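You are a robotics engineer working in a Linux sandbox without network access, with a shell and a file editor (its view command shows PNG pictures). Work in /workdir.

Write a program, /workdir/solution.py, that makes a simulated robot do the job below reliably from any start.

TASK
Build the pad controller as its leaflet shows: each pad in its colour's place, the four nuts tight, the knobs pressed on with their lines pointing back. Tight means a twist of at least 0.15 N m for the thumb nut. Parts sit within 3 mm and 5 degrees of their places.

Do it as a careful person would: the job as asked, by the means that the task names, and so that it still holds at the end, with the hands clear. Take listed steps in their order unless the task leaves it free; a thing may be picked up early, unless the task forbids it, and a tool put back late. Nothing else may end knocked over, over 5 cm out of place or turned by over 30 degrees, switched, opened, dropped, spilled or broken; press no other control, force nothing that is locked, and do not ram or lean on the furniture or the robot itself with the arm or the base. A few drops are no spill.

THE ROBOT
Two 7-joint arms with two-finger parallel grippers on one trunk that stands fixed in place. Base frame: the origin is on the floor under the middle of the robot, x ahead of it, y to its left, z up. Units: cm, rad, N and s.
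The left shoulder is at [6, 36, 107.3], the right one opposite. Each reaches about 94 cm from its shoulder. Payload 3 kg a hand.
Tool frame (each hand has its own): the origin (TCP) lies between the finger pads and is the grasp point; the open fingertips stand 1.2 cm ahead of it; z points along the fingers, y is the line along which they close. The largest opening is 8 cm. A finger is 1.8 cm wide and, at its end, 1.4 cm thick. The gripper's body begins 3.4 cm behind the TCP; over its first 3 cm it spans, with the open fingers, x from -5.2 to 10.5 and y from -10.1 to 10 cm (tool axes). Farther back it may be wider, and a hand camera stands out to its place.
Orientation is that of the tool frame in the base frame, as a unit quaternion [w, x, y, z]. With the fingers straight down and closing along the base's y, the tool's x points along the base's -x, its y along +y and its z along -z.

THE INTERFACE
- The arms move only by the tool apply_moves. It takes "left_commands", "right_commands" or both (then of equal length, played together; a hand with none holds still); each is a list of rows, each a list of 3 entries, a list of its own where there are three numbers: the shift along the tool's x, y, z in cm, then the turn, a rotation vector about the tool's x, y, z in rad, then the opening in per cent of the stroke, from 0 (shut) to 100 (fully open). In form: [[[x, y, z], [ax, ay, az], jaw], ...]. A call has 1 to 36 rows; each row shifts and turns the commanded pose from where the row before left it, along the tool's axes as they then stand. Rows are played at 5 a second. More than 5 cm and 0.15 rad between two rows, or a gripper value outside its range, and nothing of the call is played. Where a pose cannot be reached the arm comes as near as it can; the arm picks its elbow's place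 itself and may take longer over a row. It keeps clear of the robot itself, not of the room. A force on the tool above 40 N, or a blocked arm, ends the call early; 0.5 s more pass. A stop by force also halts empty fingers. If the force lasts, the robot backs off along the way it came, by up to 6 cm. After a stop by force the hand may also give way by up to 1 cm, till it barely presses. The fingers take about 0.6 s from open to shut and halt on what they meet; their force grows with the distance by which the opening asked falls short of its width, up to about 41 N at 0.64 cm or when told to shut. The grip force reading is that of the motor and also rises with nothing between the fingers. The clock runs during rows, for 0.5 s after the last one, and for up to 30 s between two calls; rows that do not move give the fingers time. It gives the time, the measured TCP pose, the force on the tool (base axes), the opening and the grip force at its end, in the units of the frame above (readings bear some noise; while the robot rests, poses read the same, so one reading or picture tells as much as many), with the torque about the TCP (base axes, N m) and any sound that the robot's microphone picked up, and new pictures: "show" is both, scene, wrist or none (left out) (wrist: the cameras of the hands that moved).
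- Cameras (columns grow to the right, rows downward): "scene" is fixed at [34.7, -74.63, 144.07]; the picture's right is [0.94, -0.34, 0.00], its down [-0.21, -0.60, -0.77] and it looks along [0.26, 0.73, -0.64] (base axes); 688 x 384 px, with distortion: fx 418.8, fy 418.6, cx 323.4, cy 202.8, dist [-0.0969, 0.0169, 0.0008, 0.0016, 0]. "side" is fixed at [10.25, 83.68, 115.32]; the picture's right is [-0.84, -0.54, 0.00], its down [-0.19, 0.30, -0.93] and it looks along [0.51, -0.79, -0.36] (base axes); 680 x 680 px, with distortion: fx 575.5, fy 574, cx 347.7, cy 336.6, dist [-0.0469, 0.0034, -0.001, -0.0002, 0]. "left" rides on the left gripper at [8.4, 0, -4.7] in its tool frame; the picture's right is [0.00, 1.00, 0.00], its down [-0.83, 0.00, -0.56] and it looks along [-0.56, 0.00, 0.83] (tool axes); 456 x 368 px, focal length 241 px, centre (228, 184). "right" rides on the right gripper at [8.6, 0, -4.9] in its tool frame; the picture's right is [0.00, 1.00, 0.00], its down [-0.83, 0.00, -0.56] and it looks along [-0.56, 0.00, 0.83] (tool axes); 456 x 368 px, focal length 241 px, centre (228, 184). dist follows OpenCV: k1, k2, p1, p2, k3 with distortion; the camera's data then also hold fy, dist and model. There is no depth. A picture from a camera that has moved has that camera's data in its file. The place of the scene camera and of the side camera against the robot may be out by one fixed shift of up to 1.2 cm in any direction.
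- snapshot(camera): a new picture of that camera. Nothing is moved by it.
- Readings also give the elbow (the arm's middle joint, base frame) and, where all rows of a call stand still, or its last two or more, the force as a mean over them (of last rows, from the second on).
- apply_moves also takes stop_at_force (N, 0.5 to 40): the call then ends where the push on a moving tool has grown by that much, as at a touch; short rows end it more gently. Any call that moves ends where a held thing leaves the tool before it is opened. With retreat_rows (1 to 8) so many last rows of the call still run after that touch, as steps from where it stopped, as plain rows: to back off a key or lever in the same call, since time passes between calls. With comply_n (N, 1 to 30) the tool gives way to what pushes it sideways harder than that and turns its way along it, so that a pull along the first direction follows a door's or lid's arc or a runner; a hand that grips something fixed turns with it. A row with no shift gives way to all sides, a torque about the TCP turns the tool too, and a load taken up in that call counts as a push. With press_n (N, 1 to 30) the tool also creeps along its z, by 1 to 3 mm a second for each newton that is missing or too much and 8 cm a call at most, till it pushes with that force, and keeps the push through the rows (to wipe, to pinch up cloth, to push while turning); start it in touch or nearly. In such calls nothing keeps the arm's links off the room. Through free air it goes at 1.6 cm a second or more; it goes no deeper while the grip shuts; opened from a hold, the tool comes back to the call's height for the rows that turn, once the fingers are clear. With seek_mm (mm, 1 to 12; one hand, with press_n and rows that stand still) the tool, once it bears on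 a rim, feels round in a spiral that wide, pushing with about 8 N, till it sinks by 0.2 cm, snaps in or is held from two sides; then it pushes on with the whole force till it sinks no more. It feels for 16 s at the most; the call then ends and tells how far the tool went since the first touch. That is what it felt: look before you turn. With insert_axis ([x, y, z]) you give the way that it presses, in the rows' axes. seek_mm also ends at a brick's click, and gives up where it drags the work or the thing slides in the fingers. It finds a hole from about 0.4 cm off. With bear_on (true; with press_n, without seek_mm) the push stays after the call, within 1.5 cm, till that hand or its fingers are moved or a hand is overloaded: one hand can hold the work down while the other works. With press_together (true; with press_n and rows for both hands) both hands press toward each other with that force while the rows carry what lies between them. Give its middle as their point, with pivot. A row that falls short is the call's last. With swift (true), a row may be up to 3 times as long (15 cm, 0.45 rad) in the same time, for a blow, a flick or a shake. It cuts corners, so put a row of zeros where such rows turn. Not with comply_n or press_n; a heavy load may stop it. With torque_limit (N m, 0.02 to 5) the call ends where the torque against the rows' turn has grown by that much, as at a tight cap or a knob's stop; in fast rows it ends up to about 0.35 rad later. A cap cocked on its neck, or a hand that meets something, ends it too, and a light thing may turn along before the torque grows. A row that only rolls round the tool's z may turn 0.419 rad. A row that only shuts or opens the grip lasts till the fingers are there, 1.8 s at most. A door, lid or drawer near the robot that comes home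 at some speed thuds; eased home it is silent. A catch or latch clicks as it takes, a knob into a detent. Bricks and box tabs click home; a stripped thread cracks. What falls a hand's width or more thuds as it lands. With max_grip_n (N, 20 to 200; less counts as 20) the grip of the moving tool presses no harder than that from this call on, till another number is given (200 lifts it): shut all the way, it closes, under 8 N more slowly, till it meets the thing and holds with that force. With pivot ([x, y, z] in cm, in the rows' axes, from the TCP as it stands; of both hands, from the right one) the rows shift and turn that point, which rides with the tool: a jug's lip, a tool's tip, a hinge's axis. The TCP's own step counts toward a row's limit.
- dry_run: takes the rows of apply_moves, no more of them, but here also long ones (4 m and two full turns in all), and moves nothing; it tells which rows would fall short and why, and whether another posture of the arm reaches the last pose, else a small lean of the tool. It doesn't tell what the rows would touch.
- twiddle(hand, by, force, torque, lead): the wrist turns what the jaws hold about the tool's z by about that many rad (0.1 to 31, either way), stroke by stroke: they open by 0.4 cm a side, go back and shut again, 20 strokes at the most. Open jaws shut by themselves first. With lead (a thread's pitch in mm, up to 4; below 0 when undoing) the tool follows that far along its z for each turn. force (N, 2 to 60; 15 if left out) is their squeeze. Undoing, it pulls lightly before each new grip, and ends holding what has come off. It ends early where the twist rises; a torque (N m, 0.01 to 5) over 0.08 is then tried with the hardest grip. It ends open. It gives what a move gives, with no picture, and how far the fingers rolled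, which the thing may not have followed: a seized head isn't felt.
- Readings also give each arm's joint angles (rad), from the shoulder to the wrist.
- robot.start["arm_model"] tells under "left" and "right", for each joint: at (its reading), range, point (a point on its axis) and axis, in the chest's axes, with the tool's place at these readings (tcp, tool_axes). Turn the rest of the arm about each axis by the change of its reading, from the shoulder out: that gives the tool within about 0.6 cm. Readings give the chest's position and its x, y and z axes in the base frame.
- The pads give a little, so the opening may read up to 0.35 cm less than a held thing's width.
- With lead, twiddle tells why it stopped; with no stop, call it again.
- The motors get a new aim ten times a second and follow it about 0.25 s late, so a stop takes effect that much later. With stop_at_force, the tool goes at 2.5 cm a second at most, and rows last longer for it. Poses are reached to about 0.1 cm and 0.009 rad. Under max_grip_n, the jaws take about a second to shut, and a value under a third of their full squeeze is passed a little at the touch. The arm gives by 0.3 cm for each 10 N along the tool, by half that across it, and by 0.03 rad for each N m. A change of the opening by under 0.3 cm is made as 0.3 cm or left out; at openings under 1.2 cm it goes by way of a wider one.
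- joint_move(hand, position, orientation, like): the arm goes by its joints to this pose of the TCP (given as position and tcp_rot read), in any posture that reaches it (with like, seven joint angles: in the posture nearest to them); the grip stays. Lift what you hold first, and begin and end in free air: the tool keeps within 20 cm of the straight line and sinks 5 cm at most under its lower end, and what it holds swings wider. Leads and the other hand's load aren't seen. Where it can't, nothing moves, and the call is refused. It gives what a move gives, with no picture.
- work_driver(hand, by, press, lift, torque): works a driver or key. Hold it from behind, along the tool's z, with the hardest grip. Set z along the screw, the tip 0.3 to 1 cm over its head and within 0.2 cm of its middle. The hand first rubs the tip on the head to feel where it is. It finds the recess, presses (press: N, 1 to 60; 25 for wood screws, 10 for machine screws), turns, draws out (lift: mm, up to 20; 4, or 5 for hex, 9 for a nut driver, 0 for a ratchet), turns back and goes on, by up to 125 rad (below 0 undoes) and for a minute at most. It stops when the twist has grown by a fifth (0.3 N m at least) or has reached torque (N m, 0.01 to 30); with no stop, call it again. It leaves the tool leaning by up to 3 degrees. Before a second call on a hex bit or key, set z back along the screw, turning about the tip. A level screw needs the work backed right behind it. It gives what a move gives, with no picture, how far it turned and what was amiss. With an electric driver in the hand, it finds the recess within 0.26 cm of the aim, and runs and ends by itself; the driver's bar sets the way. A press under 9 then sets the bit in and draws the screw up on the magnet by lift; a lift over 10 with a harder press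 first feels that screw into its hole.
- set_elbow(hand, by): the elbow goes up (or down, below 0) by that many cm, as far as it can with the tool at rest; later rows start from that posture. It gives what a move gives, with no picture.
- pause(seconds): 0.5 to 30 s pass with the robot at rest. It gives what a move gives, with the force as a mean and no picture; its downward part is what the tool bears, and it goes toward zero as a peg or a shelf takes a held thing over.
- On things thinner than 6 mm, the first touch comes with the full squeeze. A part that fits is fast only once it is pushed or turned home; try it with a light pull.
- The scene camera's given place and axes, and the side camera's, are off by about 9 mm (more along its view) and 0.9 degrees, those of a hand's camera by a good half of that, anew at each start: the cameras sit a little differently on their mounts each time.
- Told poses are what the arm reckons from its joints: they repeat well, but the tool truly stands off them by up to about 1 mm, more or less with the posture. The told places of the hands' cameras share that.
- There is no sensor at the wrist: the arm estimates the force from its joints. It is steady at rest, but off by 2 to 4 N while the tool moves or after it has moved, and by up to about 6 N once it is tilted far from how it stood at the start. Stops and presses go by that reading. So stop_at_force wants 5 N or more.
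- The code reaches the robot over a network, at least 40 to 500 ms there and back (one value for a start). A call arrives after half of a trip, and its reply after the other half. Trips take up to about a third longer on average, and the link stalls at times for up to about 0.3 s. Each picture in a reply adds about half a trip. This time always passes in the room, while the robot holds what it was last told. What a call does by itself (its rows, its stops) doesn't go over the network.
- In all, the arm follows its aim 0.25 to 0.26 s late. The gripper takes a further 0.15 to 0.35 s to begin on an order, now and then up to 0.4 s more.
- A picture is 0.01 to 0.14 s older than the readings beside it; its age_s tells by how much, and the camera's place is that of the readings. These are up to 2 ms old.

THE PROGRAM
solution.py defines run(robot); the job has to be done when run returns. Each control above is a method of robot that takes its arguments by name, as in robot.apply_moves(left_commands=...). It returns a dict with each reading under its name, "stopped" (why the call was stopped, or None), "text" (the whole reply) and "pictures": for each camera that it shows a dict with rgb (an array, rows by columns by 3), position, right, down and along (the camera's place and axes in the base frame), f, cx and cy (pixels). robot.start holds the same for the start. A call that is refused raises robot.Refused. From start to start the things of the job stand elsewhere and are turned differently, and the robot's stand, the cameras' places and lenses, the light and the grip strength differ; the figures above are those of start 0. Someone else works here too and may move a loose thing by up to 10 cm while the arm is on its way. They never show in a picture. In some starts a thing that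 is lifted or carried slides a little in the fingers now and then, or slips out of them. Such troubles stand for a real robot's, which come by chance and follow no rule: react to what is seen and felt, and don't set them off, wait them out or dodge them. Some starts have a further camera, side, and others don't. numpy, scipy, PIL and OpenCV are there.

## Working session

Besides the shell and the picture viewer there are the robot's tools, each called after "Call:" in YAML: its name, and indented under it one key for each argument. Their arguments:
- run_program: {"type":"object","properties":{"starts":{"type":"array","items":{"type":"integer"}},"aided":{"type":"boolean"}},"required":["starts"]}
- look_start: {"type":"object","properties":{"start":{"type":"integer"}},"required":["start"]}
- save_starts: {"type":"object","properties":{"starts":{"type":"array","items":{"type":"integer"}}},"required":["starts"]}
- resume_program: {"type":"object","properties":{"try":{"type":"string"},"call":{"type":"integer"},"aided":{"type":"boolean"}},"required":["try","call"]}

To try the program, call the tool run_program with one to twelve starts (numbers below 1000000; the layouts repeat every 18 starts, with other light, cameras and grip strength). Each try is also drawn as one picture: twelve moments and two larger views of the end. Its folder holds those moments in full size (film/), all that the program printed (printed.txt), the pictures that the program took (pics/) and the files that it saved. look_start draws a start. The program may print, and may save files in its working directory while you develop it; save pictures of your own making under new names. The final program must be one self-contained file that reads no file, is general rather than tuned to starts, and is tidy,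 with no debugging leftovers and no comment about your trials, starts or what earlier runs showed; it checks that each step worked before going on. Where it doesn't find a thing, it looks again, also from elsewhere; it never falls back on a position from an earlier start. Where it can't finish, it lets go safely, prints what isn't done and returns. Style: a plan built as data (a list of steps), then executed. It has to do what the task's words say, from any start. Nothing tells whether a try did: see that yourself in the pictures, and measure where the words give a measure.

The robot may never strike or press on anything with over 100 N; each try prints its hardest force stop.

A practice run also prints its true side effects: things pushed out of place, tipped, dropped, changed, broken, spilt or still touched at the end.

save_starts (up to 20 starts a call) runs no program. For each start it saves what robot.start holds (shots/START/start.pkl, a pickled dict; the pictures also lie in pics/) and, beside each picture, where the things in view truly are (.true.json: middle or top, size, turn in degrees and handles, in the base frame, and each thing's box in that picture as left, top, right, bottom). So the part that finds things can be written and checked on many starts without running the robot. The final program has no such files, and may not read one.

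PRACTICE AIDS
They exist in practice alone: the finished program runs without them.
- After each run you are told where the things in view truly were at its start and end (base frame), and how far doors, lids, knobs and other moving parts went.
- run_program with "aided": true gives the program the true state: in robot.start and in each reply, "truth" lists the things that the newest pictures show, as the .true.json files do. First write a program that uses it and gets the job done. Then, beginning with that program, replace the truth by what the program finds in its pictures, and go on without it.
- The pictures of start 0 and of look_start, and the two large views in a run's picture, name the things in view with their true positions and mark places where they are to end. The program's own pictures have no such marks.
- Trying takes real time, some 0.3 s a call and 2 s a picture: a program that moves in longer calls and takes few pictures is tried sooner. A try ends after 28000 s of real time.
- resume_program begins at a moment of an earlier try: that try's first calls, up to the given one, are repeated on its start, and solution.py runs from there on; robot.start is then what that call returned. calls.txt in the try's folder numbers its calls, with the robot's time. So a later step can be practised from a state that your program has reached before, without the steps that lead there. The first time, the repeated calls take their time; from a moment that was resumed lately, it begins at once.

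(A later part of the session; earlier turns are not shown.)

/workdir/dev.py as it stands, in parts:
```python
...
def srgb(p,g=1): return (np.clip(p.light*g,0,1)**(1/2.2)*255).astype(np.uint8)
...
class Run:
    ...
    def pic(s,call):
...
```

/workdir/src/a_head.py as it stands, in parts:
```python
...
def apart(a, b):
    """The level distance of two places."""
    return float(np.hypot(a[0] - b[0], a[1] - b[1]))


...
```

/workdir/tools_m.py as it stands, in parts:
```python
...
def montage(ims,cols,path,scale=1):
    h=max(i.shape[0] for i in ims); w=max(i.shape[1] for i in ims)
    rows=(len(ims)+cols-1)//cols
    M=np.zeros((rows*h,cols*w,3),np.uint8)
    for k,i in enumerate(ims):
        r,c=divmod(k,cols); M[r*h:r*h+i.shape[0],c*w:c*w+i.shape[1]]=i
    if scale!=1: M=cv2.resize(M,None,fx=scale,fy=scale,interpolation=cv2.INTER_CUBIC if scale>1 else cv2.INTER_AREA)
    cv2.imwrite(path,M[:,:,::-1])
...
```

View /workdir/tmp/m1.png

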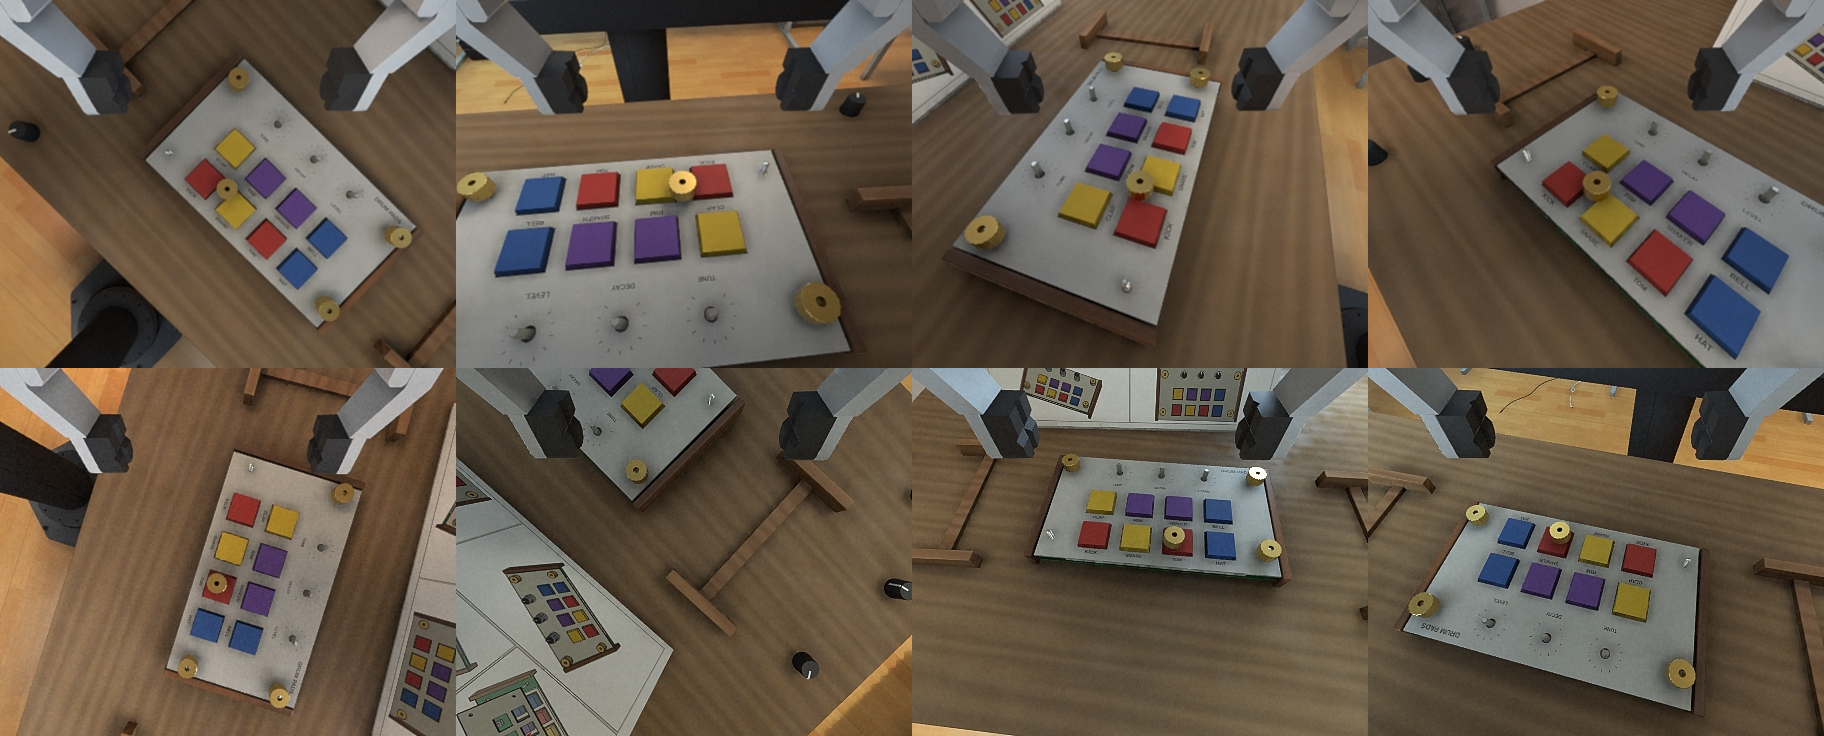

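```bash
cd /workdir; awk '$1>=1614 && $1<=1930' runs/033_start65/log.txt | grep -v "  pic" | awk '{ if ($2=="mv") { z=$7; gsub(/]/,"",z); if (z+0<90) print } else print }' | cut -c1-190 | head -80; ls runs/033_start65
```

```text
1614   fit measure 404 [68.092 -6.879 76.700 y-1.569 t0.000 0.000] d [ 0.023 -0.026  0.   ] -0.000 share 0.98 567
1614 == tighten nut 3 4021.7
1615     mv r travel [ 34.98 -53.05 105.16] e [-0.02 -0.05  0.16] [-0.002 -0.004 -0.002] F [-0.1  0.2 -1.1] w 7.96 g 0.1 q -0.7 -0.7 0.1 2.7 0.1 1.1 -0.6
1616     mv l sweep [ 55.    41.99 104.  ] e [-0.   -0.01  0.  ] [-0.     0.008 -0.   ] F [-0.6 -0.3 -2.6] w 7.98 g 0.1 q -1.3 0.5 1.3 1.9 -0.4 1.6 0.2
1618     mv l sweep [ 55.02  12.03 104.03] e [0.02 0.03 0.03] [-0.002 -0.002  0.002] F [ 0.1 -1.  -1.6] w 7.98 g 0.0 q -0.6 0.6 1.2 1.7 -0.3 1.6 0.7
1620     mv l sweep [ 68.02  12.08 104.  ] e [0.02 0.08 0.  ] [ 0.004 -0.     0.002] F [-1.3  0.4 -1. ] w 7.98 g 0.0 q -0.5 0.7 1.1 1.6 -0.6 1.3 0.7
1622     mv l sweep [ 70.07  42.03 103.96] e [ 0.07  0.03 -0.04] [-0.002 -0.004 -0.002] F [-1.1  0.5 -0.2] w 7.98 g 0.1 q -1.0 0.6 1.1 1.7 -0.6 1.2 0.3
1624     mv l sweep [ 35.08  53.02 105.02] e [0.08 0.02 0.02] [-0.002  0.002 -0.004] F [ 0.6  0.7 -0.7] w 7.98 g 0.1 q -2.6 1.1 2.2 2.7 -0.8 1.4 0.2
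1625     mv r sweep [ 55.04 -41.91 103.94] e [ 0.04  0.09 -0.06] [-0.004  0.002  0.001] F [0.  2.2 0.2] w 7.96 g 0.0 q -0.6 0.2 0.5 1.9 -0.1 1.5 -0.0
1627     mv r sweep [ 54.97 -11.99 104.05] e [-0.03  0.01  0.05] [-0.004  0.002  0.001] F [2.4 0.8 0.5] w 7.96 g 0.2 q -0.2 0.3 0.7 1.7 -0.0 1.5 0.5
1629     mv r sweep [ 67.93 -12.02 104.02] e [-0.07 -0.02  0.02] [ 0.002 -0.002 -0.002] F [ 2.  -1.2 -0.8] w 7.96 g 0.0 q -0.1 0.4 0.6 1.6 -0.3 1.2 0.5
1631     mv r sweep [ 70.02 -42.01 103.99] e [ 0.02 -0.01 -0.01] [ 0.002 -0.004 -0.002] F [-1.4  1.6 -1.3] w 7.96 g 0.1 q -0.5 0.3 0.5 1.7 -0.2 1.1 0.0
1633     mv r sweep [ 35.03 -52.95 105.04] e [0.03 0.05 0.04] [-0.002  0.002 -0.   ] F [ 0.5  1.4 -0.2] w 7.96 g 0.0 q -0.8 -0.7 0.2 2.7 0.1 1.1 -0.7
1633 > examine right nut[74.737 -19.434 74.000 y0.357 t0.000 0.000]?2
1634     mv r travel [ 74.68 -23.78  89.86] e [-0.06  0.05  0.01] [-0.003  0.003  0.001] F [ 1.   1.8 -1.7] w 7.96 g 0.1 q -0.4 0.7 0.6 1.6 0.3 0.9 1.4
1636     mv r travel [ 35.02 -53.05 104.93] e [ 0.02 -0.05 -0.07] [0.004 0.002 0.004] F [2.5 0.5 0.1] w 7.96 g 0.0 q -0.8 -0.7 0.2 2.7 0.2 1.1 -0.7
1637     mv l sweep [ 55.09  42.03 103.98] e [ 0.09  0.03 -0.02] [0.002 0.002 0.002] F [-0.4  0.4 -2.1] w 7.98 g 0.1 q -1.3 0.5 1.3 1.9 -0.4 1.6 0.2
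1639     mv l sweep [ 55.05  12.01 103.98] e [ 0.05  0.01 -0.02] [ 0.002 -0.    -0.   ] F [-0.6  0.5 -1.1] w 7.98 g 0.1 q -0.6 0.6 1.2 1.7 -0.3 1.6 0.7
1641     mv l sweep [ 68.    12.05 104.  ] e [-0.    0.05  0.  ] [ 0.002 -0.    -0.   ] F [-2.5  0.1 -2.1] w 7.98 g 0.1 q -0.5 0.7 1.1 1.6 -0.6 1.3 0.7
1643     mv l sweep [ 69.99  42.02 103.92] e [-0.01  0.02 -0.08] [-0.002 -0.002 -0.   ] F [-1.4 -1.4 -0.5] w 7.98 g 0.2 q -1.0 0.6 1.1 1.7 -0.6 1.2 0.3
1645     mv l sweep [ 34.96  52.93 105.06] e [-0.04 -0.07  0.06] [-0.002 -0.002 -0.   ] F [ 1.6  0.3 -2.2] w 7.98 g 0.0 q -2.6 1.1 2.2 2.7 -0.8 1.4 0.2
1646     mv r sweep [ 55.07 -42.09 103.96] e [ 0.07 -0.09 -0.04] [-0.004 -0.    -0.001] F [ 1.5  3.3 -1.6] w 7.96 g 0.1 q -0.7 0.2 0.6 1.9 -0.1 1.5 -0.0
1648     mv r sweep [ 55.04 -12.03 104.1 ] e [ 0.04 -0.03  0.1 ] [ 0.004  0.002 -0.001] F [0.8 2.3 0.3] w 7.96 g 0.0 q -0.3 0.4 0.8 1.7 -0.0 1.5 0.5
1650     mv r sweep [ 68.02 -12.03 104.06] e [ 0.02 -0.03  0.06] [ 0.004 -0.    -0.   ] F [ 2.3  0.8 -0.9] w 7.96 g 0.1 q -0.2 0.5 0.7 1.6 -0.3 1.2 0.6
1652     mv r sweep [ 69.94 -42.03 104.12] e [-0.06 -0.03  0.12] [ 0.006 -0.002 -0.   ] F [ 1.9  2.3 -3.3] w 7.96 g 0.1 q -0.6 0.4 0.6 1.7 -0.2 1.1 0.1
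1654     mv r sweep [ 35.04 -52.91 105.08] e [0.04 0.09 0.08] [-0.004 -0.004  0.002] F [ 1.9 -0.3 -1.5] w 7.96 g 0.2 q -0.8 -0.7 0.3 2.7 0.2 1.1 -0.7
1654 > examine right nut[91.397 -7.986 74.000 y0.038 t0.000 0.000]?2
1655     mv r travel [87.35 -6.43 89.57] e [ 0.02 -0.12 -0.28] [-0.002  0.005 -0.001] F [ 0.7 -0.3 -1.5] w 7.96 g 0.0 q 0.2 1.2 0.5 0.8 -1.1 0.9 -1.9
1657     mv r travel [ 34.91 -52.93 104.94] e [-0.09  0.07 -0.06] [-0.    -0.    -0.002] F [ 1.4  1.2 -1.1] w 7.96 g 0.1 q -0.9 -0.7 0.4 2.7 0.3 1.1 -0.7
1658     mv l sweep [ 55.02  41.98 103.95] e [ 0.02 -0.02 -0.05] [0.002 0.002 0.002] F [-1.2  0.5 -1.3] w 7.98 g 0.0 q -1.3 0.5 1.3 1.9 -0.4 1.6 0.2
1660     mv l sweep [ 54.99  12.05 103.96] e [-0.01  0.05 -0.04] [0.    0.004 0.002] F [ 0.9  1.4 -1.3] w 7.98 g 0.0 q -0.6 0.6 1.2 1.7 -0.3 1.6 0.7
1662     mv l sweep [ 67.97  12.01 104.06] e [-0.03  0.01  0.06] [-0.002  0.002 -0.   ] F [-1.7  1.1 -2.8] w 7.98 g 0.0 q -0.5 0.7 1.1 1.6 -0.6 1.3 0.7
1664     mv l sweep [ 70.06  41.98 104.06] e [ 0.06 -0.02  0.06] [-0.002 -0.    -0.   ] F [ 0.6 -0.7 -1.5] w 7.98 g 0.1 q -1.0 0.6 1.1 1.7 -0.6 1.2 0.3
1666     mv l sweep [ 35.06  52.92 104.87] e [ 0.06 -0.08 -0.13] [-0.    -0.004 -0.   ] F [-0.5  0.  -2. ] w 7.98 g 0.1 q -2.6 1.1 2.2 2.7 -0.8 1.4 0.2
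1667     mv r sweep [ 55.04 -42.06 103.88] e [ 0.04 -0.06 -0.12] [-0.005  0.004 -0.003] F [ 0.9 -0.4 -0.5] w 7.96 g 0.0 q -0.9 0.2 0.8 1.9 -0.2 1.5 0.0
1669     mv r sweep [ 54.93 -11.96 104.08] e [-0.07  0.04  0.08] [ 0.001 -0.    -0.004] F [ 1.5  0.4 -1.2] w 7.96 g 0.1 q -0.4 0.4 1.0 1.7 -0.1 1.5 0.6
1671     mv r sweep [ 68.01 -11.94 104.11] e [0.01 0.06 0.11] [-0.002  0.002  0.002] F [ 1.7  2.7 -2.1] w 7.96 g 0.0 q -0.3 0.5 0.9 1.6 -0.4 1.2 0.6
1673     mv r sweep [ 69.98 -42.01 103.92] e [-0.02 -0.01 -0.08] [-0.002 -0.     0.002] F [ 0.7  1.8 -0.4] w 7.96 g 0.1 q -0.8 0.4 0.8 1.7 -0.3 1.1 0.1
1675     mv r sweep [ 35.   -52.99 104.87] e [-0.    0.01 -0.13] [ 0.008 -0.006  0.002] F [1.9 2.5 1. ] w 7.96 g 0.1 q -1.0 -0.7 0.4 2.7 0.3 1.1 -0.8
1675 > examine right nut[91.421 -7.989 74.000 y0.041 t0.000 0.000]?2
1676     mv r travel [87.47 -6.36 89.76] e [ 0.11 -0.05 -0.09] [-0.003 -0.002 -0.003] F [ 1.4  1.5 -0.9] w 7.96 g 0.0 q 0.1 1.2 0.6 0.8 -1.2 1.0 -1.9
1678     mv r travel [ 35.04 -53.06 105.  ] e [ 0.04 -0.06  0.  ] [-0.     0.004 -0.   ] F [ 1.4  1.2 -0.3] w 7.96 g 0.1 q -1.1 -0.7 0.5 2.7 0.4 1.1 -0.9
1679     mv l sweep [ 55.04  41.91 103.98] e [ 0.04 -0.09 -0.02] [ 0.005 -0.    -0.003] F [-1.1 -0.5 -1.3] w 7.98 g 0.1 q -1.3 0.4 1.3 1.9 -0.4 1.6 0.2
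1681     mv l sweep [ 55.05  11.95 104.04] e [ 0.05 -0.05  0.04] [ 0.002 -0.    -0.   ] F [-0.1  1.4 -1.1] w 7.98 g 0.0 q -0.6 0.6 1.2 1.7 -0.3 1.6 0.7
1683     mv l sweep [ 68.    12.13 104.06] e [-0.    0.13  0.06] [-0.002  0.002 -0.   ] F [-1.3 -0.6 -1.7] w 7.98 g 0.0 q -0.5 0.6 1.1 1.6 -0.6 1.3 0.7
1685     mv l sweep [ 70.    42.04 103.97] e [-0.    0.04 -0.03] [-0.004  0.002 -0.   ] F [-1.4  0.6 -2.9] w 7.98 g 0.0 q -1.0 0.6 1.1 1.7 -0.5 1.2 0.2
1687     mv l sweep [ 34.93  52.9  104.86] e [-0.07 -0.1  -0.14] [ 0.002 -0.004  0.002] F [ 0.7 -0.4 -1.8] w 7.98 g 0.2 q -2.6 1.1 2.2 2.7 -0.8 1.4 0.2
1688     mv r sweep [ 55.09 -42.02 104.04] e [ 0.09 -0.02  0.04] [ 0.    -0.     0.002] F [ 0.8  1.8 -1.3] w 7.96 g 0.1 q -1.1 0.3 1.1 1.9 -0.3 1.6 0.1
1690     mv r sweep [ 54.96 -11.9  103.96] e [-0.04  0.1  -0.04] [ 0.001 -0.     0.004] F [ 0.5  1.9 -1.7] w 7.96 g 0.1 q -0.6 0.5 1.1 1.7 -0.2 1.6 0.7
1692     mv r sweep [ 68.01 -12.04 104.05] e [ 0.01 -0.04  0.05] [-0.     0.006  0.002] F [ 1.2  2.4 -1.8] w 7.96 g 0.1 q -0.4 0.6 1.0 1.6 -0.5 1.2 0.7
1694     mv r sweep [ 69.85 -42.06 104.03] e [-0.15 -0.06  0.03] [-0.002 -0.004 -0.002] F [ 0.1 -0.2 -0.7] w 7.96 g 0.0 q -0.9 0.5 1.0 1.7 -0.5 1.2 0.2
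1696     mv r sweep [ 34.95 -52.87 104.86] e [-0.05  0.13 -0.14] [ 0.002 -0.004 -0.   ] F [ 1.   0.4 -0.7] w 7.96 g 0.1 q -1.2 -0.8 0.6 2.7 0.5 1.2 -0.9
1696 > examine right nut[91.441 -8.197 74.000 y0.061 t0.000 0.000]?2
1698     mv r travel [87.34 -9.95 89.8 ] e [-0.04 -0.07 -0.05] [ 0.002 -0.002 -0.003] F [ 0.9 -0.2 -2. ] w 7.96 g 0.0 q -0.1 1.1 0.6 1.2 -0.8 0.5 -2.8
1701     mv r travel [ 35.07 -52.88 105.14] e [0.07 0.12 0.14] [0.002 0.004 0.002] F [ 0.3  2.8 -0.4] w 7.96 g 0.1 q -1.2 -0.8 0.6 2.7 0.5 1.2 -0.9
1702     mv l sweep [ 55.02  41.92 103.95] e [ 0.02 -0.08 -0.05] [ 0.    -0.     0.002] F [-1.8  0.5 -0.3] w 7.98 g 0.1 q -1.3 0.5 1.4 1.9 -0.4 1.6 0.2
1704     mv l sweep [ 54.99  11.99 103.97] e [-0.01 -0.01 -0.03] [ 0.    -0.002  0.002] F [-0.7  0.8 -1.7] w 7.98 g 0.0 q -0.6 0.6 1.2 1.7 -0.3 1.6 0.7
1706     mv l sweep [ 67.96  11.95 104.  ] e [-0.04 -0.05  0.  ] [-0.002  0.008 -0.002] F [-2.   1.   0.6] w 7.98 g 0.1 q -0.5 0.7 1.1 1.6 -0.6 1.3 0.7
1708     mv l sweep [ 70.04  41.97 103.96] e [ 0.04 -0.03 -0.04] [ 0.002 -0.004 -0.004] F [-0.9 -1.3  0. ] w 7.98 g 0.1 q -1.0 0.6 1.2 1.7 -0.6 1.2 0.3
1710     mv l sweep [ 35.    52.93 104.92] e [-0.   -0.07 -0.08] [-0.     0.002  0.006] F [ 0.5  0.7 -1.9] w 7.98 g 0.0 q -2.6 1.1 2.2 2.7 -0.8 1.4 0.2
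1711     mv r sweep [ 55.04 -42.05 104.02] e [ 0.04 -0.05  0.02] [-0.002  0.002 -0.002] F [ 2.3 -0.3 -1.4] w 7.96 g 0.1 q -2.1 -0.4 1.9 1.9 0.2 1.6 -0.3
1713     mv r sweep [ 55.03 -12.   103.99] e [ 0.03 -0.   -0.01] [-0.002 -0.    -0.002] F [ 0.6  2.5 -0.6] w 7.96 g 0.0 q -1.9 -0.5 2.1 1.7 0.5 1.7 0.1
1715     mv r sweep [ 68.04 -11.98 104.09] e [0.04 0.02 0.09] [ 0.004 -0.     0.002] F [ 0.5  3.5 -0.1] w 7.96 g 0.1 q -2.0 -0.6 2.1 1.6 0.6 1.2 0.0
1717     mv r sweep [ 69.96 -42.11 104.05] e [-0.04 -0.11  0.05] [ 0.004 -0.002 -0.   ] F [-0.2  1.9 -1.3] w 7.96 g 0.1 q -2.3 -0.6 2.0 1.7 0.6 1.2 -0.4
1719     mv r sweep [ 34.88 -52.87 104.97] e [-0.12  0.13 -0.03] [-0.004 -0.002 -0.   ] F [1.1 0.6 1. ] w 7.96 g 0.1 q -1.2 -0.8 0.7 2.7 0.5 1.2 -1.0
1719 > examine right nut[91.286 -8.095 74.000 y0.055 t0.000 0.000]?2
1721     mv r travel [87.26 -9.85 89.79] e [ 0.04 -0.07 -0.06] [ 0.     0.004 -0.001] F [ 2.6  1.  -2.6] w 7.96 g 0.0 q -0.1 1.1 0.7 1.2 -0.9 0.5 -2.8
1724     mv r travel [ 34.95 -52.92 104.93] e [-0.05  0.08 -0.07] [ 0.002  0.002 -0.002] F [1.  1.1 0.1] w 7.96 g 0.0 q -1.3 -0.8 0.7 2.7 0.5 1.2 -1.0
1725     mv l sweep [ 55.01  41.93 104.07] e [ 0.01 -0.07  0.07] [-0.002 -0.    -0.002] F [-1.5  0.2 -1.8] w 7.98 g 0.1 q -1.3 0.5 1.4 1.9 -0.4 1.6 0.2
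1727     mv l sweep [ 55.    12.03 104.09] e [-0.    0.03  0.09] [-0.002 -0.002 -0.002] F [-0.6  0.  -2.3] w 7.98 g 0.0 q -0.6 0.6 1.3 1.7 -0.3 1.6 0.7
1729     mv l sweep [ 67.94  12.01 103.93] e [-0.06  0.01 -0.07] [-0.     0.002 -0.002] F [-0.9  1.  -2.7] w 7.98 g 0.0 q -0.5 0.7 1.1 1.6 -0.6 1.3 0.7
1731     mv l sweep [ 69.92  42.03 104.07] e [-0.08  0.03  0.07] [-0.002 -0.    -0.002] F [-0.4  0.1 -2.1] w 7.98 g 0.1 q -1.0 0.6 1.2 1.7 -0.6 1.2 0.3
1733     mv l sweep [ 34.98  52.94 104.98] e [-0.02 -0.06 -0.02] [ 0.002 -0.004  0.006] F [ 0.1 -1.3 -0.6] w 7.98 g 0.0 q -2.6 1.1 2.2 2.7 -0.8 1.4 0.2
1734     mv r sweep [ 55.   -41.96 104.04] e [-0.    0.04  0.04] [-0.002 -0.004 -0.002] F [ 0.1  0.2 -1.1] w 7.96 g 0.2 q -2.0 -0.5 1.8 1.9 0.3 1.6 -0.4
1736     mv r sweep [ 54.98 -11.95 103.88] e [-0.02  0.05 -0.12] [-0.002 -0.004  0.   ] F [ 0.4  3.  -1.9] w 7.96 g 0.0 q -1.8 -0.6 1.9 1.7 0.6 1.7 0.0
1738     mv r sweep [ 67.98 -12.04 103.92] e [-0.02 -0.04 -0.08] [0.004 0.006 0.002] F [ 0.3  1.2 -0.8] w 7.96 g 0.1 q -1.9 -0.7 2.0 1.6 0.7 1.3 -0.0
1740     mv r sweep [ 69.97 -42.03 104.08] e [-0.03 -0.03  0.08] [-0.004  0.002 -0.004] F [1.3 2.1 0.7] w 7.96 g 0.1 q -2.3 -0.7 1.9 1.7 0.7 1.3 -0.5
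1742     mv r sweep [ 34.95 -53.05 104.92] e [-0.05 -0.05 -0.08] [-0.    -0.004  0.002] F [ 1.4  2.3 -1. ] w 7.96 g 0.1 q -1.3 -0.9 0.7 2.7 0.6 1.2 -1.0
1742 > examine right nut[91.292 -7.982 74.000 y0.047 t0.000 0.000]?2
1743     mv r travel [87.19 -6.33 89.81] e [-0.04 -0.03 -0.04] [ 0.004  0.001 -0.001] F [ 0.3  2.7 -0.8] w 7.96 g 0.1 q -2.3 -1.3 2.3 0.9 0.4 0.7 -2.3
calls.txt
debug.pk
film
film.png
log.txt
pics
printed.txt
solution.py
```

```bash
cd /workdir; awk '$1>=1745 && $1<=1931' runs/033_start65/log.txt | grep -v " sweep\|  pic\|34\.9\|35\.0" | cut -c1-150 | tail -22; cat > t1.py <<'E'
from dev import *
r=Run('033_start65');c=[k for k in sorted(r.pics) if 1880<k<=1930];print([(k,r.pics[k]['tag'][:14]) for k in c])
for k in sorted(r.pics):
    if 1614<k<1935:
        t=[t for t in r.pics[k]['truth'] or [] if 'plate' in t['name'] and 'centre' in t]
        if t and (not 'last' in dir() or last!=t[0]['centre']): last=t[0]['centre'];print(k,t[0]['name'],last,t[0].get('yaw'))
E
python t1.py
```

```text
1852     mv l release [55.95  4.87 77.87] e [-0.01 -0.14 -0.54] [-0.    -0.002  0.001] F [-0.3 -0.6  1.8] w 2.89 g 0.0 q 0.6 0.6 -0.0 2.1 0.0 0.5 0.8
1853     mv l release [55.91  4.93 81.08] e [-0.05 -0.09 -0.53] [-0.002 -0.002  0.001] F [-1.5 -0.3 -3.2] w 2.89 g 0.1 q 0.6 0.5 -0.0 2.1 0.0 0.5 0.8
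1853 > examine left nut[56.000 5.000 74.000 y-0.134 t0.000 0.000]?0
1854     mv l travel [60.25  6.09 89.62] e [ 0.01 -0.06 -0.23] [ 0.003 -0.006  0.001] F [-0.8  0.4 -1.9] w 8.01 g 0.0 q 0.3 0.7 0.1 1.5 0.3 1.5 0.6
1874 > examine right nut[60.476 -21.414 74.000 y0.271 t0.000 0.000]?1
1875     mv r travel [ 64.88 -21.48  89.73] e [ 0.01 -0.07 -0.12] [-0.003  0.003 -0.003] F [ 2.7  2.8 -0.4] w 7.96 g 0.1 q -0.0 0.8 0.3 1.4 -0.1 1.6 0
1895 > examine right nut[60.518 -19.343 74.000 y-0.014 t0.000 0.000]?1
1896     mv r travel [ 64.98 -19.41  89.79] e [ 0.07 -0.07 -0.06] [-0.002  0.003 -0.008] F [ 1.   2.8 -1.4] w 7.96 g 0.1 q -0.1 0.8 0.4 1.3 -0.1 1.6 0
1916 > examine right nut[60.542 -19.337 74.000 y-0.024 t0.000 0.000]?1
1917     mv r travel [ 64.86 -19.33  89.69] e [-0.08  0.01 -0.16] [-0.002  0.003  0.001] F [ 1.6 -0.4 -1.7] w 7.96 g 0.0 q -0.1 0.8 0.5 1.3 -0.2 1.6 0
1918 !! no nut could be taken up as it is needed
1918 == recover
1918 > measure right
1919     mv r travel [66.42 -5.52 91.28] e [-0.   -0.04 -0.03] [-0.001  0.002  0.   ] F [ 2.   0.8 -1.9] w 7.96 g 0.1 q 0.1 0.6 0.4 1.6 -0.1 1.0 1.2
1921     mv r travel [65.86 -6.91 91.29] e [-0.05 -0.03 -0.02] [-0.006 -0.002 -0.002] F [ 2.1  3.8 -0.4] w 7.96 g 0.1 q 0.0 0.7 0.5 1.6 -0.3 1.1 0.6
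1923     mv r travel [66.54 -8.31 91.24] e [ 0.11 -0.03 -0.07] [-0.    -0.001  0.002] F [ 0.8  2.9 -0.2] w 7.96 g 0.1 q -0.0 0.7 0.6 1.6 -0.4 1.2 -0.0
1924   fit measure 404 [67.789 -6.935 76.700 y-1.504 t0.000 0.000] d [-0.303 -0.056  0.   ] 0.065 share 0.11 66
1925     mv r travel [55.8  -6.74 91.28] e [-0.04 -0.01 -0.03] [0.005 0.    0.001] F [ 0.5  0.1 -1.6] w 7.96 g 0.1 q -0.0 0.4 0.6 2.0 -0.1 0.9 0.7
1927     mv r travel [56.14 -8.16 91.34] e [-0.03  0.03  0.03] [-0.001 -0.002 -0.002] F [ 0.3 -0.1 -1.3] w 7.96 g 0.0 q -0.1 0.4 0.7 2.0 -0.3 1.0 0.2
1929     mv r travel [57.43 -9.09 91.39] e [ 0.06 -0.01  0.08] [ 0.003  0.004 -0.   ] F [0.7 0.7 0. ] w 7.96 g 0.1 q -0.2 0.5 0.7 2.0 -0.5 1.0 -0.5
1930   fit measure 404 [57.888 -6.892 76.700 y-0.992 t0.000 0.000] d [-0.112  0.108  0.   ] 0.003 share 0.98 566
1930 == tighten nut 3 4790.0
[(1881, 'sweep<choose_p'), (1883, 'sweep<choose_p'), (1885, 'sweep<choose_p'), (1888, 'sweep<choose_p'), (1890, 'sweep<choose_p'), (1892, 'sweep<choose_p'), (1894, 'sweep<choose_p'), (1897, 'look<examine'), (1900, 'sweep<choose_p'), (1902, 'sweep<choose_p'), (1904, 'sweep<choose_p'), (1906, 'sweep<choose_p'), (1909, 'sweep<choose_p'), (1911, 'sweep<choose_p'), (1913, 'sweep<choose_p'), (1915, 'sweep<choose_p'), (1918, 'look<examine'), (1920, 'look<measure'), (1922, 'look<measure'), (1924, 'look<measure'), (1926, 'look<measure'), (1928, 'look<measure'), (1930, 'look<measure')]
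1617 face plate [68.1, -7.0, 76.6] -90.0
1855 face plate [57.9, -7.0, 76.6] -57.0
```

```bash
cd /workdir; awk '$1>=1812 && $1<=1856' runs/033_start65/log.txt | grep -v " sweep\|  pic" | cut -c1-170 | tail -42;  cat > t1.py <<'E'
from dev import *
r=Run('033_start65')
for k in sorted(r.pics):
    if 1800<k<1880:
        print(k,r.pics[k]['tag'][:10],[(t['name'][:6],t['centre']) for t in r.pics[k]['truth'] or [] if ('plate' in t['name']) and 'centre' in t],end=';')
E
python t1.py
```

```text
1813     mv r travel [ 34.9  -52.9  105.02] e [-0.1   0.1   0.02] [-0.002  0.002 -0.004] F [0.5 1.3 1.9] w 7.96 g 0.0 q -0.4 -0.7 -0.2 2.7 -0.1 1.1 -0.4
1831 > examine left nut[75.009 5.285 74.000 y0.058 t0.000 0.000]?2
1831 > unwind
1832     mv l unwind [ 35.05  52.98 108.97] e [ 0.07 -0.01  0.02] [-0.001 -0.002 -0.004] F [-1.2  1.4 -3.2] w 7.98 g 0.1 q -2.5 1.1 2.3 2.6 -0.8 1.5 0.2
1833     mv l unwind [42.28 57.26 95.9 ] e [ 0.03  0.01 -0.1 ] [-0.003  0.002 -0.004] F [-1.3  0.3 -1.5] w 7.98 g 0.1 q -2.3 1.0 1.8 2.5 -1.0 1.2 0.2
1835     mv l travel [71.88  2.13 90.19] e [-0.01 -0.05  0.34] [-0.004 -0.003 -0.003] F [-1.5  1.1 -0.6] w 7.98 g 0.0 q 0.5 0.8 0.1 1.5 -0.9 1.0 -1.3
1837     mv l travel [75.79  5.76 87.53] e [0.07 0.01 0.1 ] [-0.002 -0.004  0.001] F [-1.2 -0.2 -0.7] w 7.98 g 0.1 q 0.2 0.9 0.3 1.2 -0.3 1.1 -1.5
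1839     mv l travel [73.67  4.93 87.46] e [ 0.02 -0.09  0.03] [-0.002 -0.002  0.002] F [-1.6  0.  -0.1] w 7.98 g 0.1 q 0.4 0.8 0.1 1.3 -0.1 1.0 0.0
1841     mv l travel [73.6   3.83 87.49] e [-0.03  0.02  0.06] [-0.002  0.002 -0.002] F [-0.8  0.3 -2. ] w 7.98 g 0.0 q 0.5 0.9 -0.1 1.3 0.0 1.0 0.8
1842   anyway nut [73.115 4.183 76.763 y0.018 t-0.013 -0.007] tilt 0.01 share 0.98 238 true [73.1  4.2 77.5] 33.0 tilt 0 [76.7, 78.2]
1842 > pick left nut[73.115 4.183 76.763 y0.018 t-0.013 -0.007]?1 0.4
1843     mv l travel [73.1   4.24 81.89] e [-0.    0.06  0.03] [-0.002  0.002 -0.001] F [-0.8 -0.1 -1.7] w 3.56 g 0.1 q 0.5 0.9 -0.0 1.3 0.0 0.9 0.7
1844   part pick nut [73.131 4.183 76.763 y-0.116 t-0.013 -0.006] d [ 0.016 -0.001  0.   ] -0.135 share 0.94 58 true [73.1  4.2 77.5] 33.0 tilt 0 [76.7, 78.2]
1845     mv l pick [73.16  4.2  80.53] e [ 0.04  0.02 -0.03] [ 0.008 -0.001 -0.003] F [ 0.2  0.4 -1.1] w 3.56 g 0.2 q 0.5 0.9 -0.0 1.3 0.0 0.9 0.7
1846     mv l pick [73.1   4.23 78.39] e [-0.02  0.05  0.03] [-0.     0.002 -0.001] F [-2.  -0.1 -1.2] w 3.56 g 0.1 q 0.5 1.0 -0.0 1.3 0.0 0.9 0.7
1847     mv l set_jaw [73.07  4.15 78.38] e [-0.05 -0.03  0.02] [-0.     0.002 -0.003] F [-2.7  0.4  0.5] w 1.9 g 44.5 q 0.5 1.0 -0.0 1.3 0.0 0.9 0.7
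1848     mv l pick [72.98  4.06 78.98] e [-0.14 -0.12 -0.38] [ 0.004  0.003 -0.005] F [ -1.5  -3.5 -11.7] w 1.9 g 44.0 q 0.5 1.0 -0.0 1.3 0.0 0.9 0.7
1848 > set_aside left left
1849     mv l travel [56.04  5.08 78.45] e [0.1  0.1  1.23] [-0.006 -0.001  0.003] F [-10.2   9.7  19.1] w 1.9 g 43.6 q 0.6 0.6 -0.0 2.1 0.0 0.5 0.8
1850     mv l lower [56.08  5.11 78.29] e [0.12 0.11 0.68] [-0.002 -0.004 -0.001] F [-9.2 12.1 23.6] w 1.9 g 43.8 q 0.6 0.6 -0.0 2.1 0.0 0.5 0.8
1851     mv l set_jaw [56.05  5.09 78.32] e [0.09 0.09 0.71] [-0.    -0.002 -0.007] F [-1.1  0.7  0. ] w 2.89 g 0.0 q 0.6 0.6 -0.0 2.1 0.0 0.5 0.8
1852     mv l release [55.95  4.87 77.87] e [-0.01 -0.14 -0.54] [-0.    -0.002  0.001] F [-0.3 -0.6  1.8] w 2.89 g 0.0 q 0.6 0.6 -0.0 2.1 0.0 0.5 0.8
1853     mv l release [55.91  4.93 81.08] e [-0.05 -0.09 -0.53] [-0.002 -0.002  0.001] F [-1.5 -0.3 -3.2] w 2.89 g 0.1 q 0.6 0.5 -0.0 2.1 0.0 0.5 0.8
1853 > examine left nut[56.000 5.000 74.000 y-0.134 t0.000 0.000]?0
1854     mv l travel [60.25  6.09 89.62] e [ 0.01 -0.06 -0.23] [ 0.003 -0.006  0.001] F [-0.8  0.4 -1.9] w 8.01 g 0.0 q 0.3 0.7 0.1 1.5 0.3 1.5 0.6
1856     mv l travel [ 34.93  52.92 104.95] e [-0.07 -0.08 -0.05] [ 0.002  0.004 -0.   ] F [ 0.  -1.  -2.2] w 8.01 g 0.1 q -0.1 -0.7 -0.4 2.7 -0.3 1.1 -0.3
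1803 sweep<choo [('face p', [68.1, -7.0, 76.6])];1805 sweep<choo [('face p', [68.1, -7.0, 76.6])];1807 sweep<choo [('face p', [68.1, -7.0, 76.6])];1809 sweep<choo [('face p', [68.1, -7.0, 76.6])];1812 look<exami [('face p', [68.1, -7.0, 76.6])];1815 sweep<choo [('face p', [68.1, -7.0, 76.6])];1817 sweep<choo [('face p', [68.1, -7.0, 76.6])];1819 sweep<choo [('face p', [68.1, -7.0, 76.6])];1821 sweep<choo [('face p', [68.1, -7.0, 76.6])];1824 sweep<choo [('face p', [68.1, -7.0, 76.6])];1826 sweep<choo [('face p', [68.1, -7.0, 76.6])];1828 sweep<choo [('face p', [68.1, -7.0, 76.6])];1830 sweep<choo [('face p', [68.1, -7.0, 76.6])];1836 look<exami [('face p', [68.1, -7.0, 76.6])];1838 look<exami [('face p', [68.1, -7.0, 76.6])];1840 look<exami [('face p', [68.1, -7.0, 76.6])];1842 look<exami [('face p', [68.1, -7.0, 76.6])];1844 pick<g [('face p', [68.1, -7.0, 76.6])];1855 look<exami [('face p', [57.9, -7.0, 76.6])];1858 sweep<choo [('face p', [57.9, -7.0, 76.6])];1860 sweep<choo [('face p', [57.9, -7.0, 76.6])];1862 sweep<choo [('face p', [57.9, -7.0, 76.6])];1864 sweep<choo [('face p', [57.9, -7.0, 76.6])];1867 sweep<choo [('face p', [57.9, -7.0, 76.6])];1869 sweep<choo [('face p', [57.9, -7.0, 76.6])];1871 sweep<choo [('face p', [57.9, -7.0, 76.6])];1873 sweep<choo [('face p', [57.9, -7.0, 76.6])];1876 look<exami [('face p', [57.9, -7.0, 76.6])];1879 sweep<choo [('face p', [57.9, -7.0, 76.6])];
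```

```bash
cd /workdir; f(){ awk -v a=$2 -v b=$3 '$1>=a && $1<=b' runs/033_start$1/log.txt | grep -v "  pic\| travel \|release" | sed 's/ \[[-0-9. ]*\] F/ F/; s/ q .*//' | cut -c1-190; }; n=$(grep "== seat pad 8" runs/033_start54/log.txt | head -1 | awk '{print $1}'); f 54 $n $((n+62))
```

```text
 450 == seat pad 8 923.2
 450 > examine left blue[53.635 13.604 74.000 y0.518 t0.000 0.000]?0
 452   part examine blue [53.788 13.665 74.000 y0.514 t0.000 0.000] d [-0.001 -0.001  0.   ] 0.000 share 1.00 59 true [53.7 13.7 74.7] 119.0 tilt 0 [74.0, 75.5]
 452 > pick left blue[53.789 13.665 74.000 y0.514 t0.000 0.000]?0 0.8
 454   part pick blue [53.794 13.731 74.000 y0.537 t0.000 0.000] d [0.006 0.066 0.   ] 0.023 share 0.67 46 true [53.7 13.7 74.7] 119.0 tilt 0 [74.0, 75.5]
 455     mv l pick [53.79 13.77 78.2 ] e [-0.    0.04  0.  ] F [0.7 0.1 0.8] w 4.57 g 0.1
 456     mv l pick [53.83 13.73 75.99] e [ 0.04 -0.   -0.01] F [ 0.7 -0.3  1.3] w 4.57 g 0.0
 457     mv l set_jaw [53.83 13.73 75.99] e [ 0.04 -0.   -0.01] F [0.8 0.  1.5] w 2.84 g 18.0
 458     mv l pick [53.82 13.76 76.92] e [ 0.03  0.03 -0.08] F [ 1.6 -1.4 -1.4] w 2.84 g 18.4
 458 > bring_over left (6.6000000000000005, -4.4) 2.7 [0.    1.571 3.142 4.712]
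 460   inhand blue  [0.034 0.    1.992] d [ 0.     0.    -0.003] [ 0. -0.  0.]
 460   fit bring_over 352 [68.128 8.045 75.762 y-1.571 t0.000 0.000] d [0.003 0.017 0.002] 0.001 share 0.93 41
 460 > fit_on left [63.727 1.445 75.762 y-0.000 t0.000 0.000] 1.65 0.17
 461     mv l settle [63.78  1.4  79.37] e [ 0.02 -0.05 -0.03] F [ 1.  -1.2 -0.4] w 2.84 g 18.5
 462     mv l settle [63.79  1.43 79.38] e [ 0.03 -0.02 -0.02] F [ 1.1 -0.6 -0.3] w 2.84 g 18.1
 463     mv l settle [63.67  1.42 79.36] e [-0.09 -0.03 -0.04] F [1.7 0.  0.7] w 2.84 g 18.0
 464     mv l settle [63.8   1.52 79.44] e [0.04 0.07 0.04] F [ 0.1 -1.1  1.3] w 2.84 g 17.4
 465     mv l settle [63.75  1.44 79.45] e [-0.01 -0.01  0.05] F [-0.8 -1.2  0.5] w 2.84 g 17.4
 466     mv l lower [63.76  1.4  79.06] e [ 0.   -0.04 -0.02] F [-1.   0.2  0.8] w 2.84 g 18.0
 467     mv l lower [63.78  1.49 78.71] e [ 0.02  0.03 -0.02] F [ 0.2 -0.3  0.6] w 2.84 g 17.9
 468     mv l lower [63.78  1.47 78.3 ] e [ 0.03  0.03 -0.08] F [ 0.  -0.6  0.3] w 2.84 g 18.1
 469     mv l lower [63.8   1.43 78.03] e [ 0.06 -0.    0.  ] F [ 0.1  0.3 -0.2] w 2.84 g 17.6
 470     mv l lower [63.79  1.43 77.75] e [ 0.06 -0.01  0.07] F [0.3 0.  0.9] w 2.84 g 17.6
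 471     mv l lower [63.75  1.44 77.75] e [ 0.03 -0.01  0.1 ] F [ 2.2 -0.5  2.5] w 2.84 g 17.9
 472     mv l set_jaw [63.71  1.4  77.64] e [-0.01 -0.05 -0.01] F [-1.3 -3.2  1.4] w 3.28 g 1.1
 475 !! a blue pad doesn't sit in its pocket
 475 == recover
 475 > retrieve left blue [63.727  1.445 76.512]
 477 > examine left blue[63.655 1.470 75.760 y0.001 t0.000 0.000]?1
 486   anyway blue [63.526 1.473 75.872 y1.587 t0.136 0.031] tilt 0.14 share 0.86 239 true [63.5  1.5 76.7] 91.0 tilt 5 [75.8, 77.6]
 486 > pick left blue[63.526 1.473 75.872 y1.587 t0.136 0.031]?1
 488   part pick blue [63.488 1.451 75.872 y1.579 t0.136 0.030] d [-0.039 -0.022  0.   ] -0.008 share 0.57 38 true [63.5  1.5 76.7] 91.0 tilt 5 [75.8, 77.6]
 489     mv l pick [63.62  1.5  79.79] e [-0.02  0.02 -0.01] F [1.5 0.  0.8] w 3.82 g 0.1
 490   STOP apply_moves stopped in row 6 (left hand): the force on the tool changed by as much as was asked; the commanded pose now lies on the row's line, as far along as the tool got None
 490     mv l pick [63.73  1.42 78.45] e [ 0.09 -0.06  0.85] F [ 0.4 -0.9  1.4] w 3.82 g 0.3
 491     mv l set_jaw [63.72  1.4  78.47] e [-0.01 -0.02  0.02] F [ 0.2 -1.1  0.9] w 3.82 g 0.1
 493 !! in recover the fingers didn't close on the blue
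 493 == recover
 493 > measure left
 499   fit measure 352 [68.131 8.103 75.760 y-1.574 t0.000 0.000] d [0.003 0.058 0.   ] -0.003 share 0.92 340
 499   fit measure 48 [68.118 8.023 75.600 y-1.571 t0.000 0.000] d [-0.013 -0.08   0.   ] 0.003 share 0.74 107
 499 == seat pad 8 1014.5
 499 > examine left blue[63.488 1.451 75.872 y1.579 t0.136 0.030]?1
 508   anyway blue [63.532 1.454 75.896 y1.585 t0.124 0.033] tilt 0.13 share 0.79 219 true [63.5  1.5 76.7] 91.0 tilt 5 [75.8, 77.6]
 508 > pick left blue[63.532 1.454 75.896 y1.585 t0.124 0.033]?1 0.8
 510   part pick blue [63.500 1.452 75.896 y1.582 t0.124 0.033] d [-0.033 -0.002  0.   ] -0.002 share 0.70 47 true [63.5  1.5 76.7] 91.0 tilt 5 [75.8, 77.6]
 511     mv l pick [63.62  1.51 79.85] e [-0.02  0.02  0.01] F [0.  0.2 2.1] w 3.71 g 0.1
 512   STOP apply_moves stopped in row 6 (left hand): the force on the tool changed by as much as was asked; the commanded pose now lies on the row's line, as far along as the tool got None
 512     mv l pick [63.67  1.47 78.47] e [ 0.03 -0.02  0.83] F [-0.2  0.   2.9] w 3.71 g 0.8
```

```bash
cd /workdir; awk '$1>=470 && $1<=475' runs/033_start54/log.txt | cut -c1-170; cat > t1.py <<'E'
from dev import *
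r=Run('033_start54')
for k in (460,475,477):
    print(k,[(t['name'][:9],t['centre'],t.get('yaw'),t.get('tilt')) for t in r.pics[k]['truth'] or [] if 'centre' in t and apart(t['centre'],(65,4))<6.5])
montage([srgb(r.pic(k),2)[::-1,::-1] for k in (460,475,482)],3,'/workdir/tmp/m1.png',1.35)
E
python t1.py
```

```text
 470     mv l lower [63.79  1.43 77.75] e [ 0.06 -0.01  0.07] [ 0.002 -0.002  0.   ] F [0.3 0.  0.9] w 2.84 g 17.6 q 0.8 0.8 -0.3 1.7 0.3 0.7 0.4
 471     mv l lower [63.75  1.44 77.75] e [ 0.03 -0.01  0.1 ] [ 0.002 -0.002  0.   ] F [ 2.2 -0.5  2.5] w 2.84 g 17.9 q 0.8 0.8 -0.3 1.7 0.3 0.7 0.4
 472     mv l set_jaw [63.71  1.4  77.64] e [-0.01 -0.05 -0.01] [ 0.002 -0.002  0.   ] F [-1.3 -3.2  1.4] w 3.28 g 1.1 q 0.8 0.8 -0.3 1.7 0.3 0.7 0.4
 473     mv l release [63.73  1.44 78.39] e [ 0.02 -0.01 -0.06] [ 0.002 -0.002  0.   ] F [ 0.8  0.6 -0.9] w 3.31 g 2.1 q 0.8 0.8 -0.3 1.7 0.3 0.7 0.4
 474     mv l release [63.73  1.47 81.67] e [0.03 0.03 0.02] [ 0.002 -0.002  0.   ] F [ 0.6 -1.  -1.5] w 3.31 g 1.8 q 0.8 0.7 -0.3 1.7 0.3 0.7 0.4
 475   pic left seat_pad<g [63.730 1.470 81.655 y0.001 t0.008 0.004]
 475 !! a blue pad doesn't sit in its pocket
 475 == recover
 475 > retrieve left blue [63.727  1.445 76.512]
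460 [('pad circu', [68.1, 8.0, 76.9], -90.0, 0), ('purple dr', [68.1, 5.8, 76.5], 179.0, 0), ('blue drum', [68.1, 1.4, 76.5], 90.0, 0), ('red drum ', [63.7, 5.8, 76.5], -90.0, 0), ('blue drum', [63.7, 1.4, 79.2], 89.0, 0)]
475 [('pad circu', [68.1, 8.1, 76.9], -90.0, 0), ('purple dr', [68.1, 5.9, 76.5], 180.0, 0), ('blue drum', [68.1, 1.5, 76.5], 90.0, 0), ('red drum ', [63.7, 5.9, 76.5], -90.0, 0), ('blue drum', [63.5, 1.5, 81.1], 88.0, 10)]
477 [('pad circu', [68.1, 8.1, 76.9], -90.0, 0), ('purple dr', [68.1, 5.9, 76.5], 180.0, 0), ('blue drum', [68.1, 1.5, 76.5], 90.0, 0), ('red drum ', [63.7, 5.9, 76.5], -90.0, 0), ('blue drum', [63.5, 1.5, 76.7], 91.0, 5)]
```

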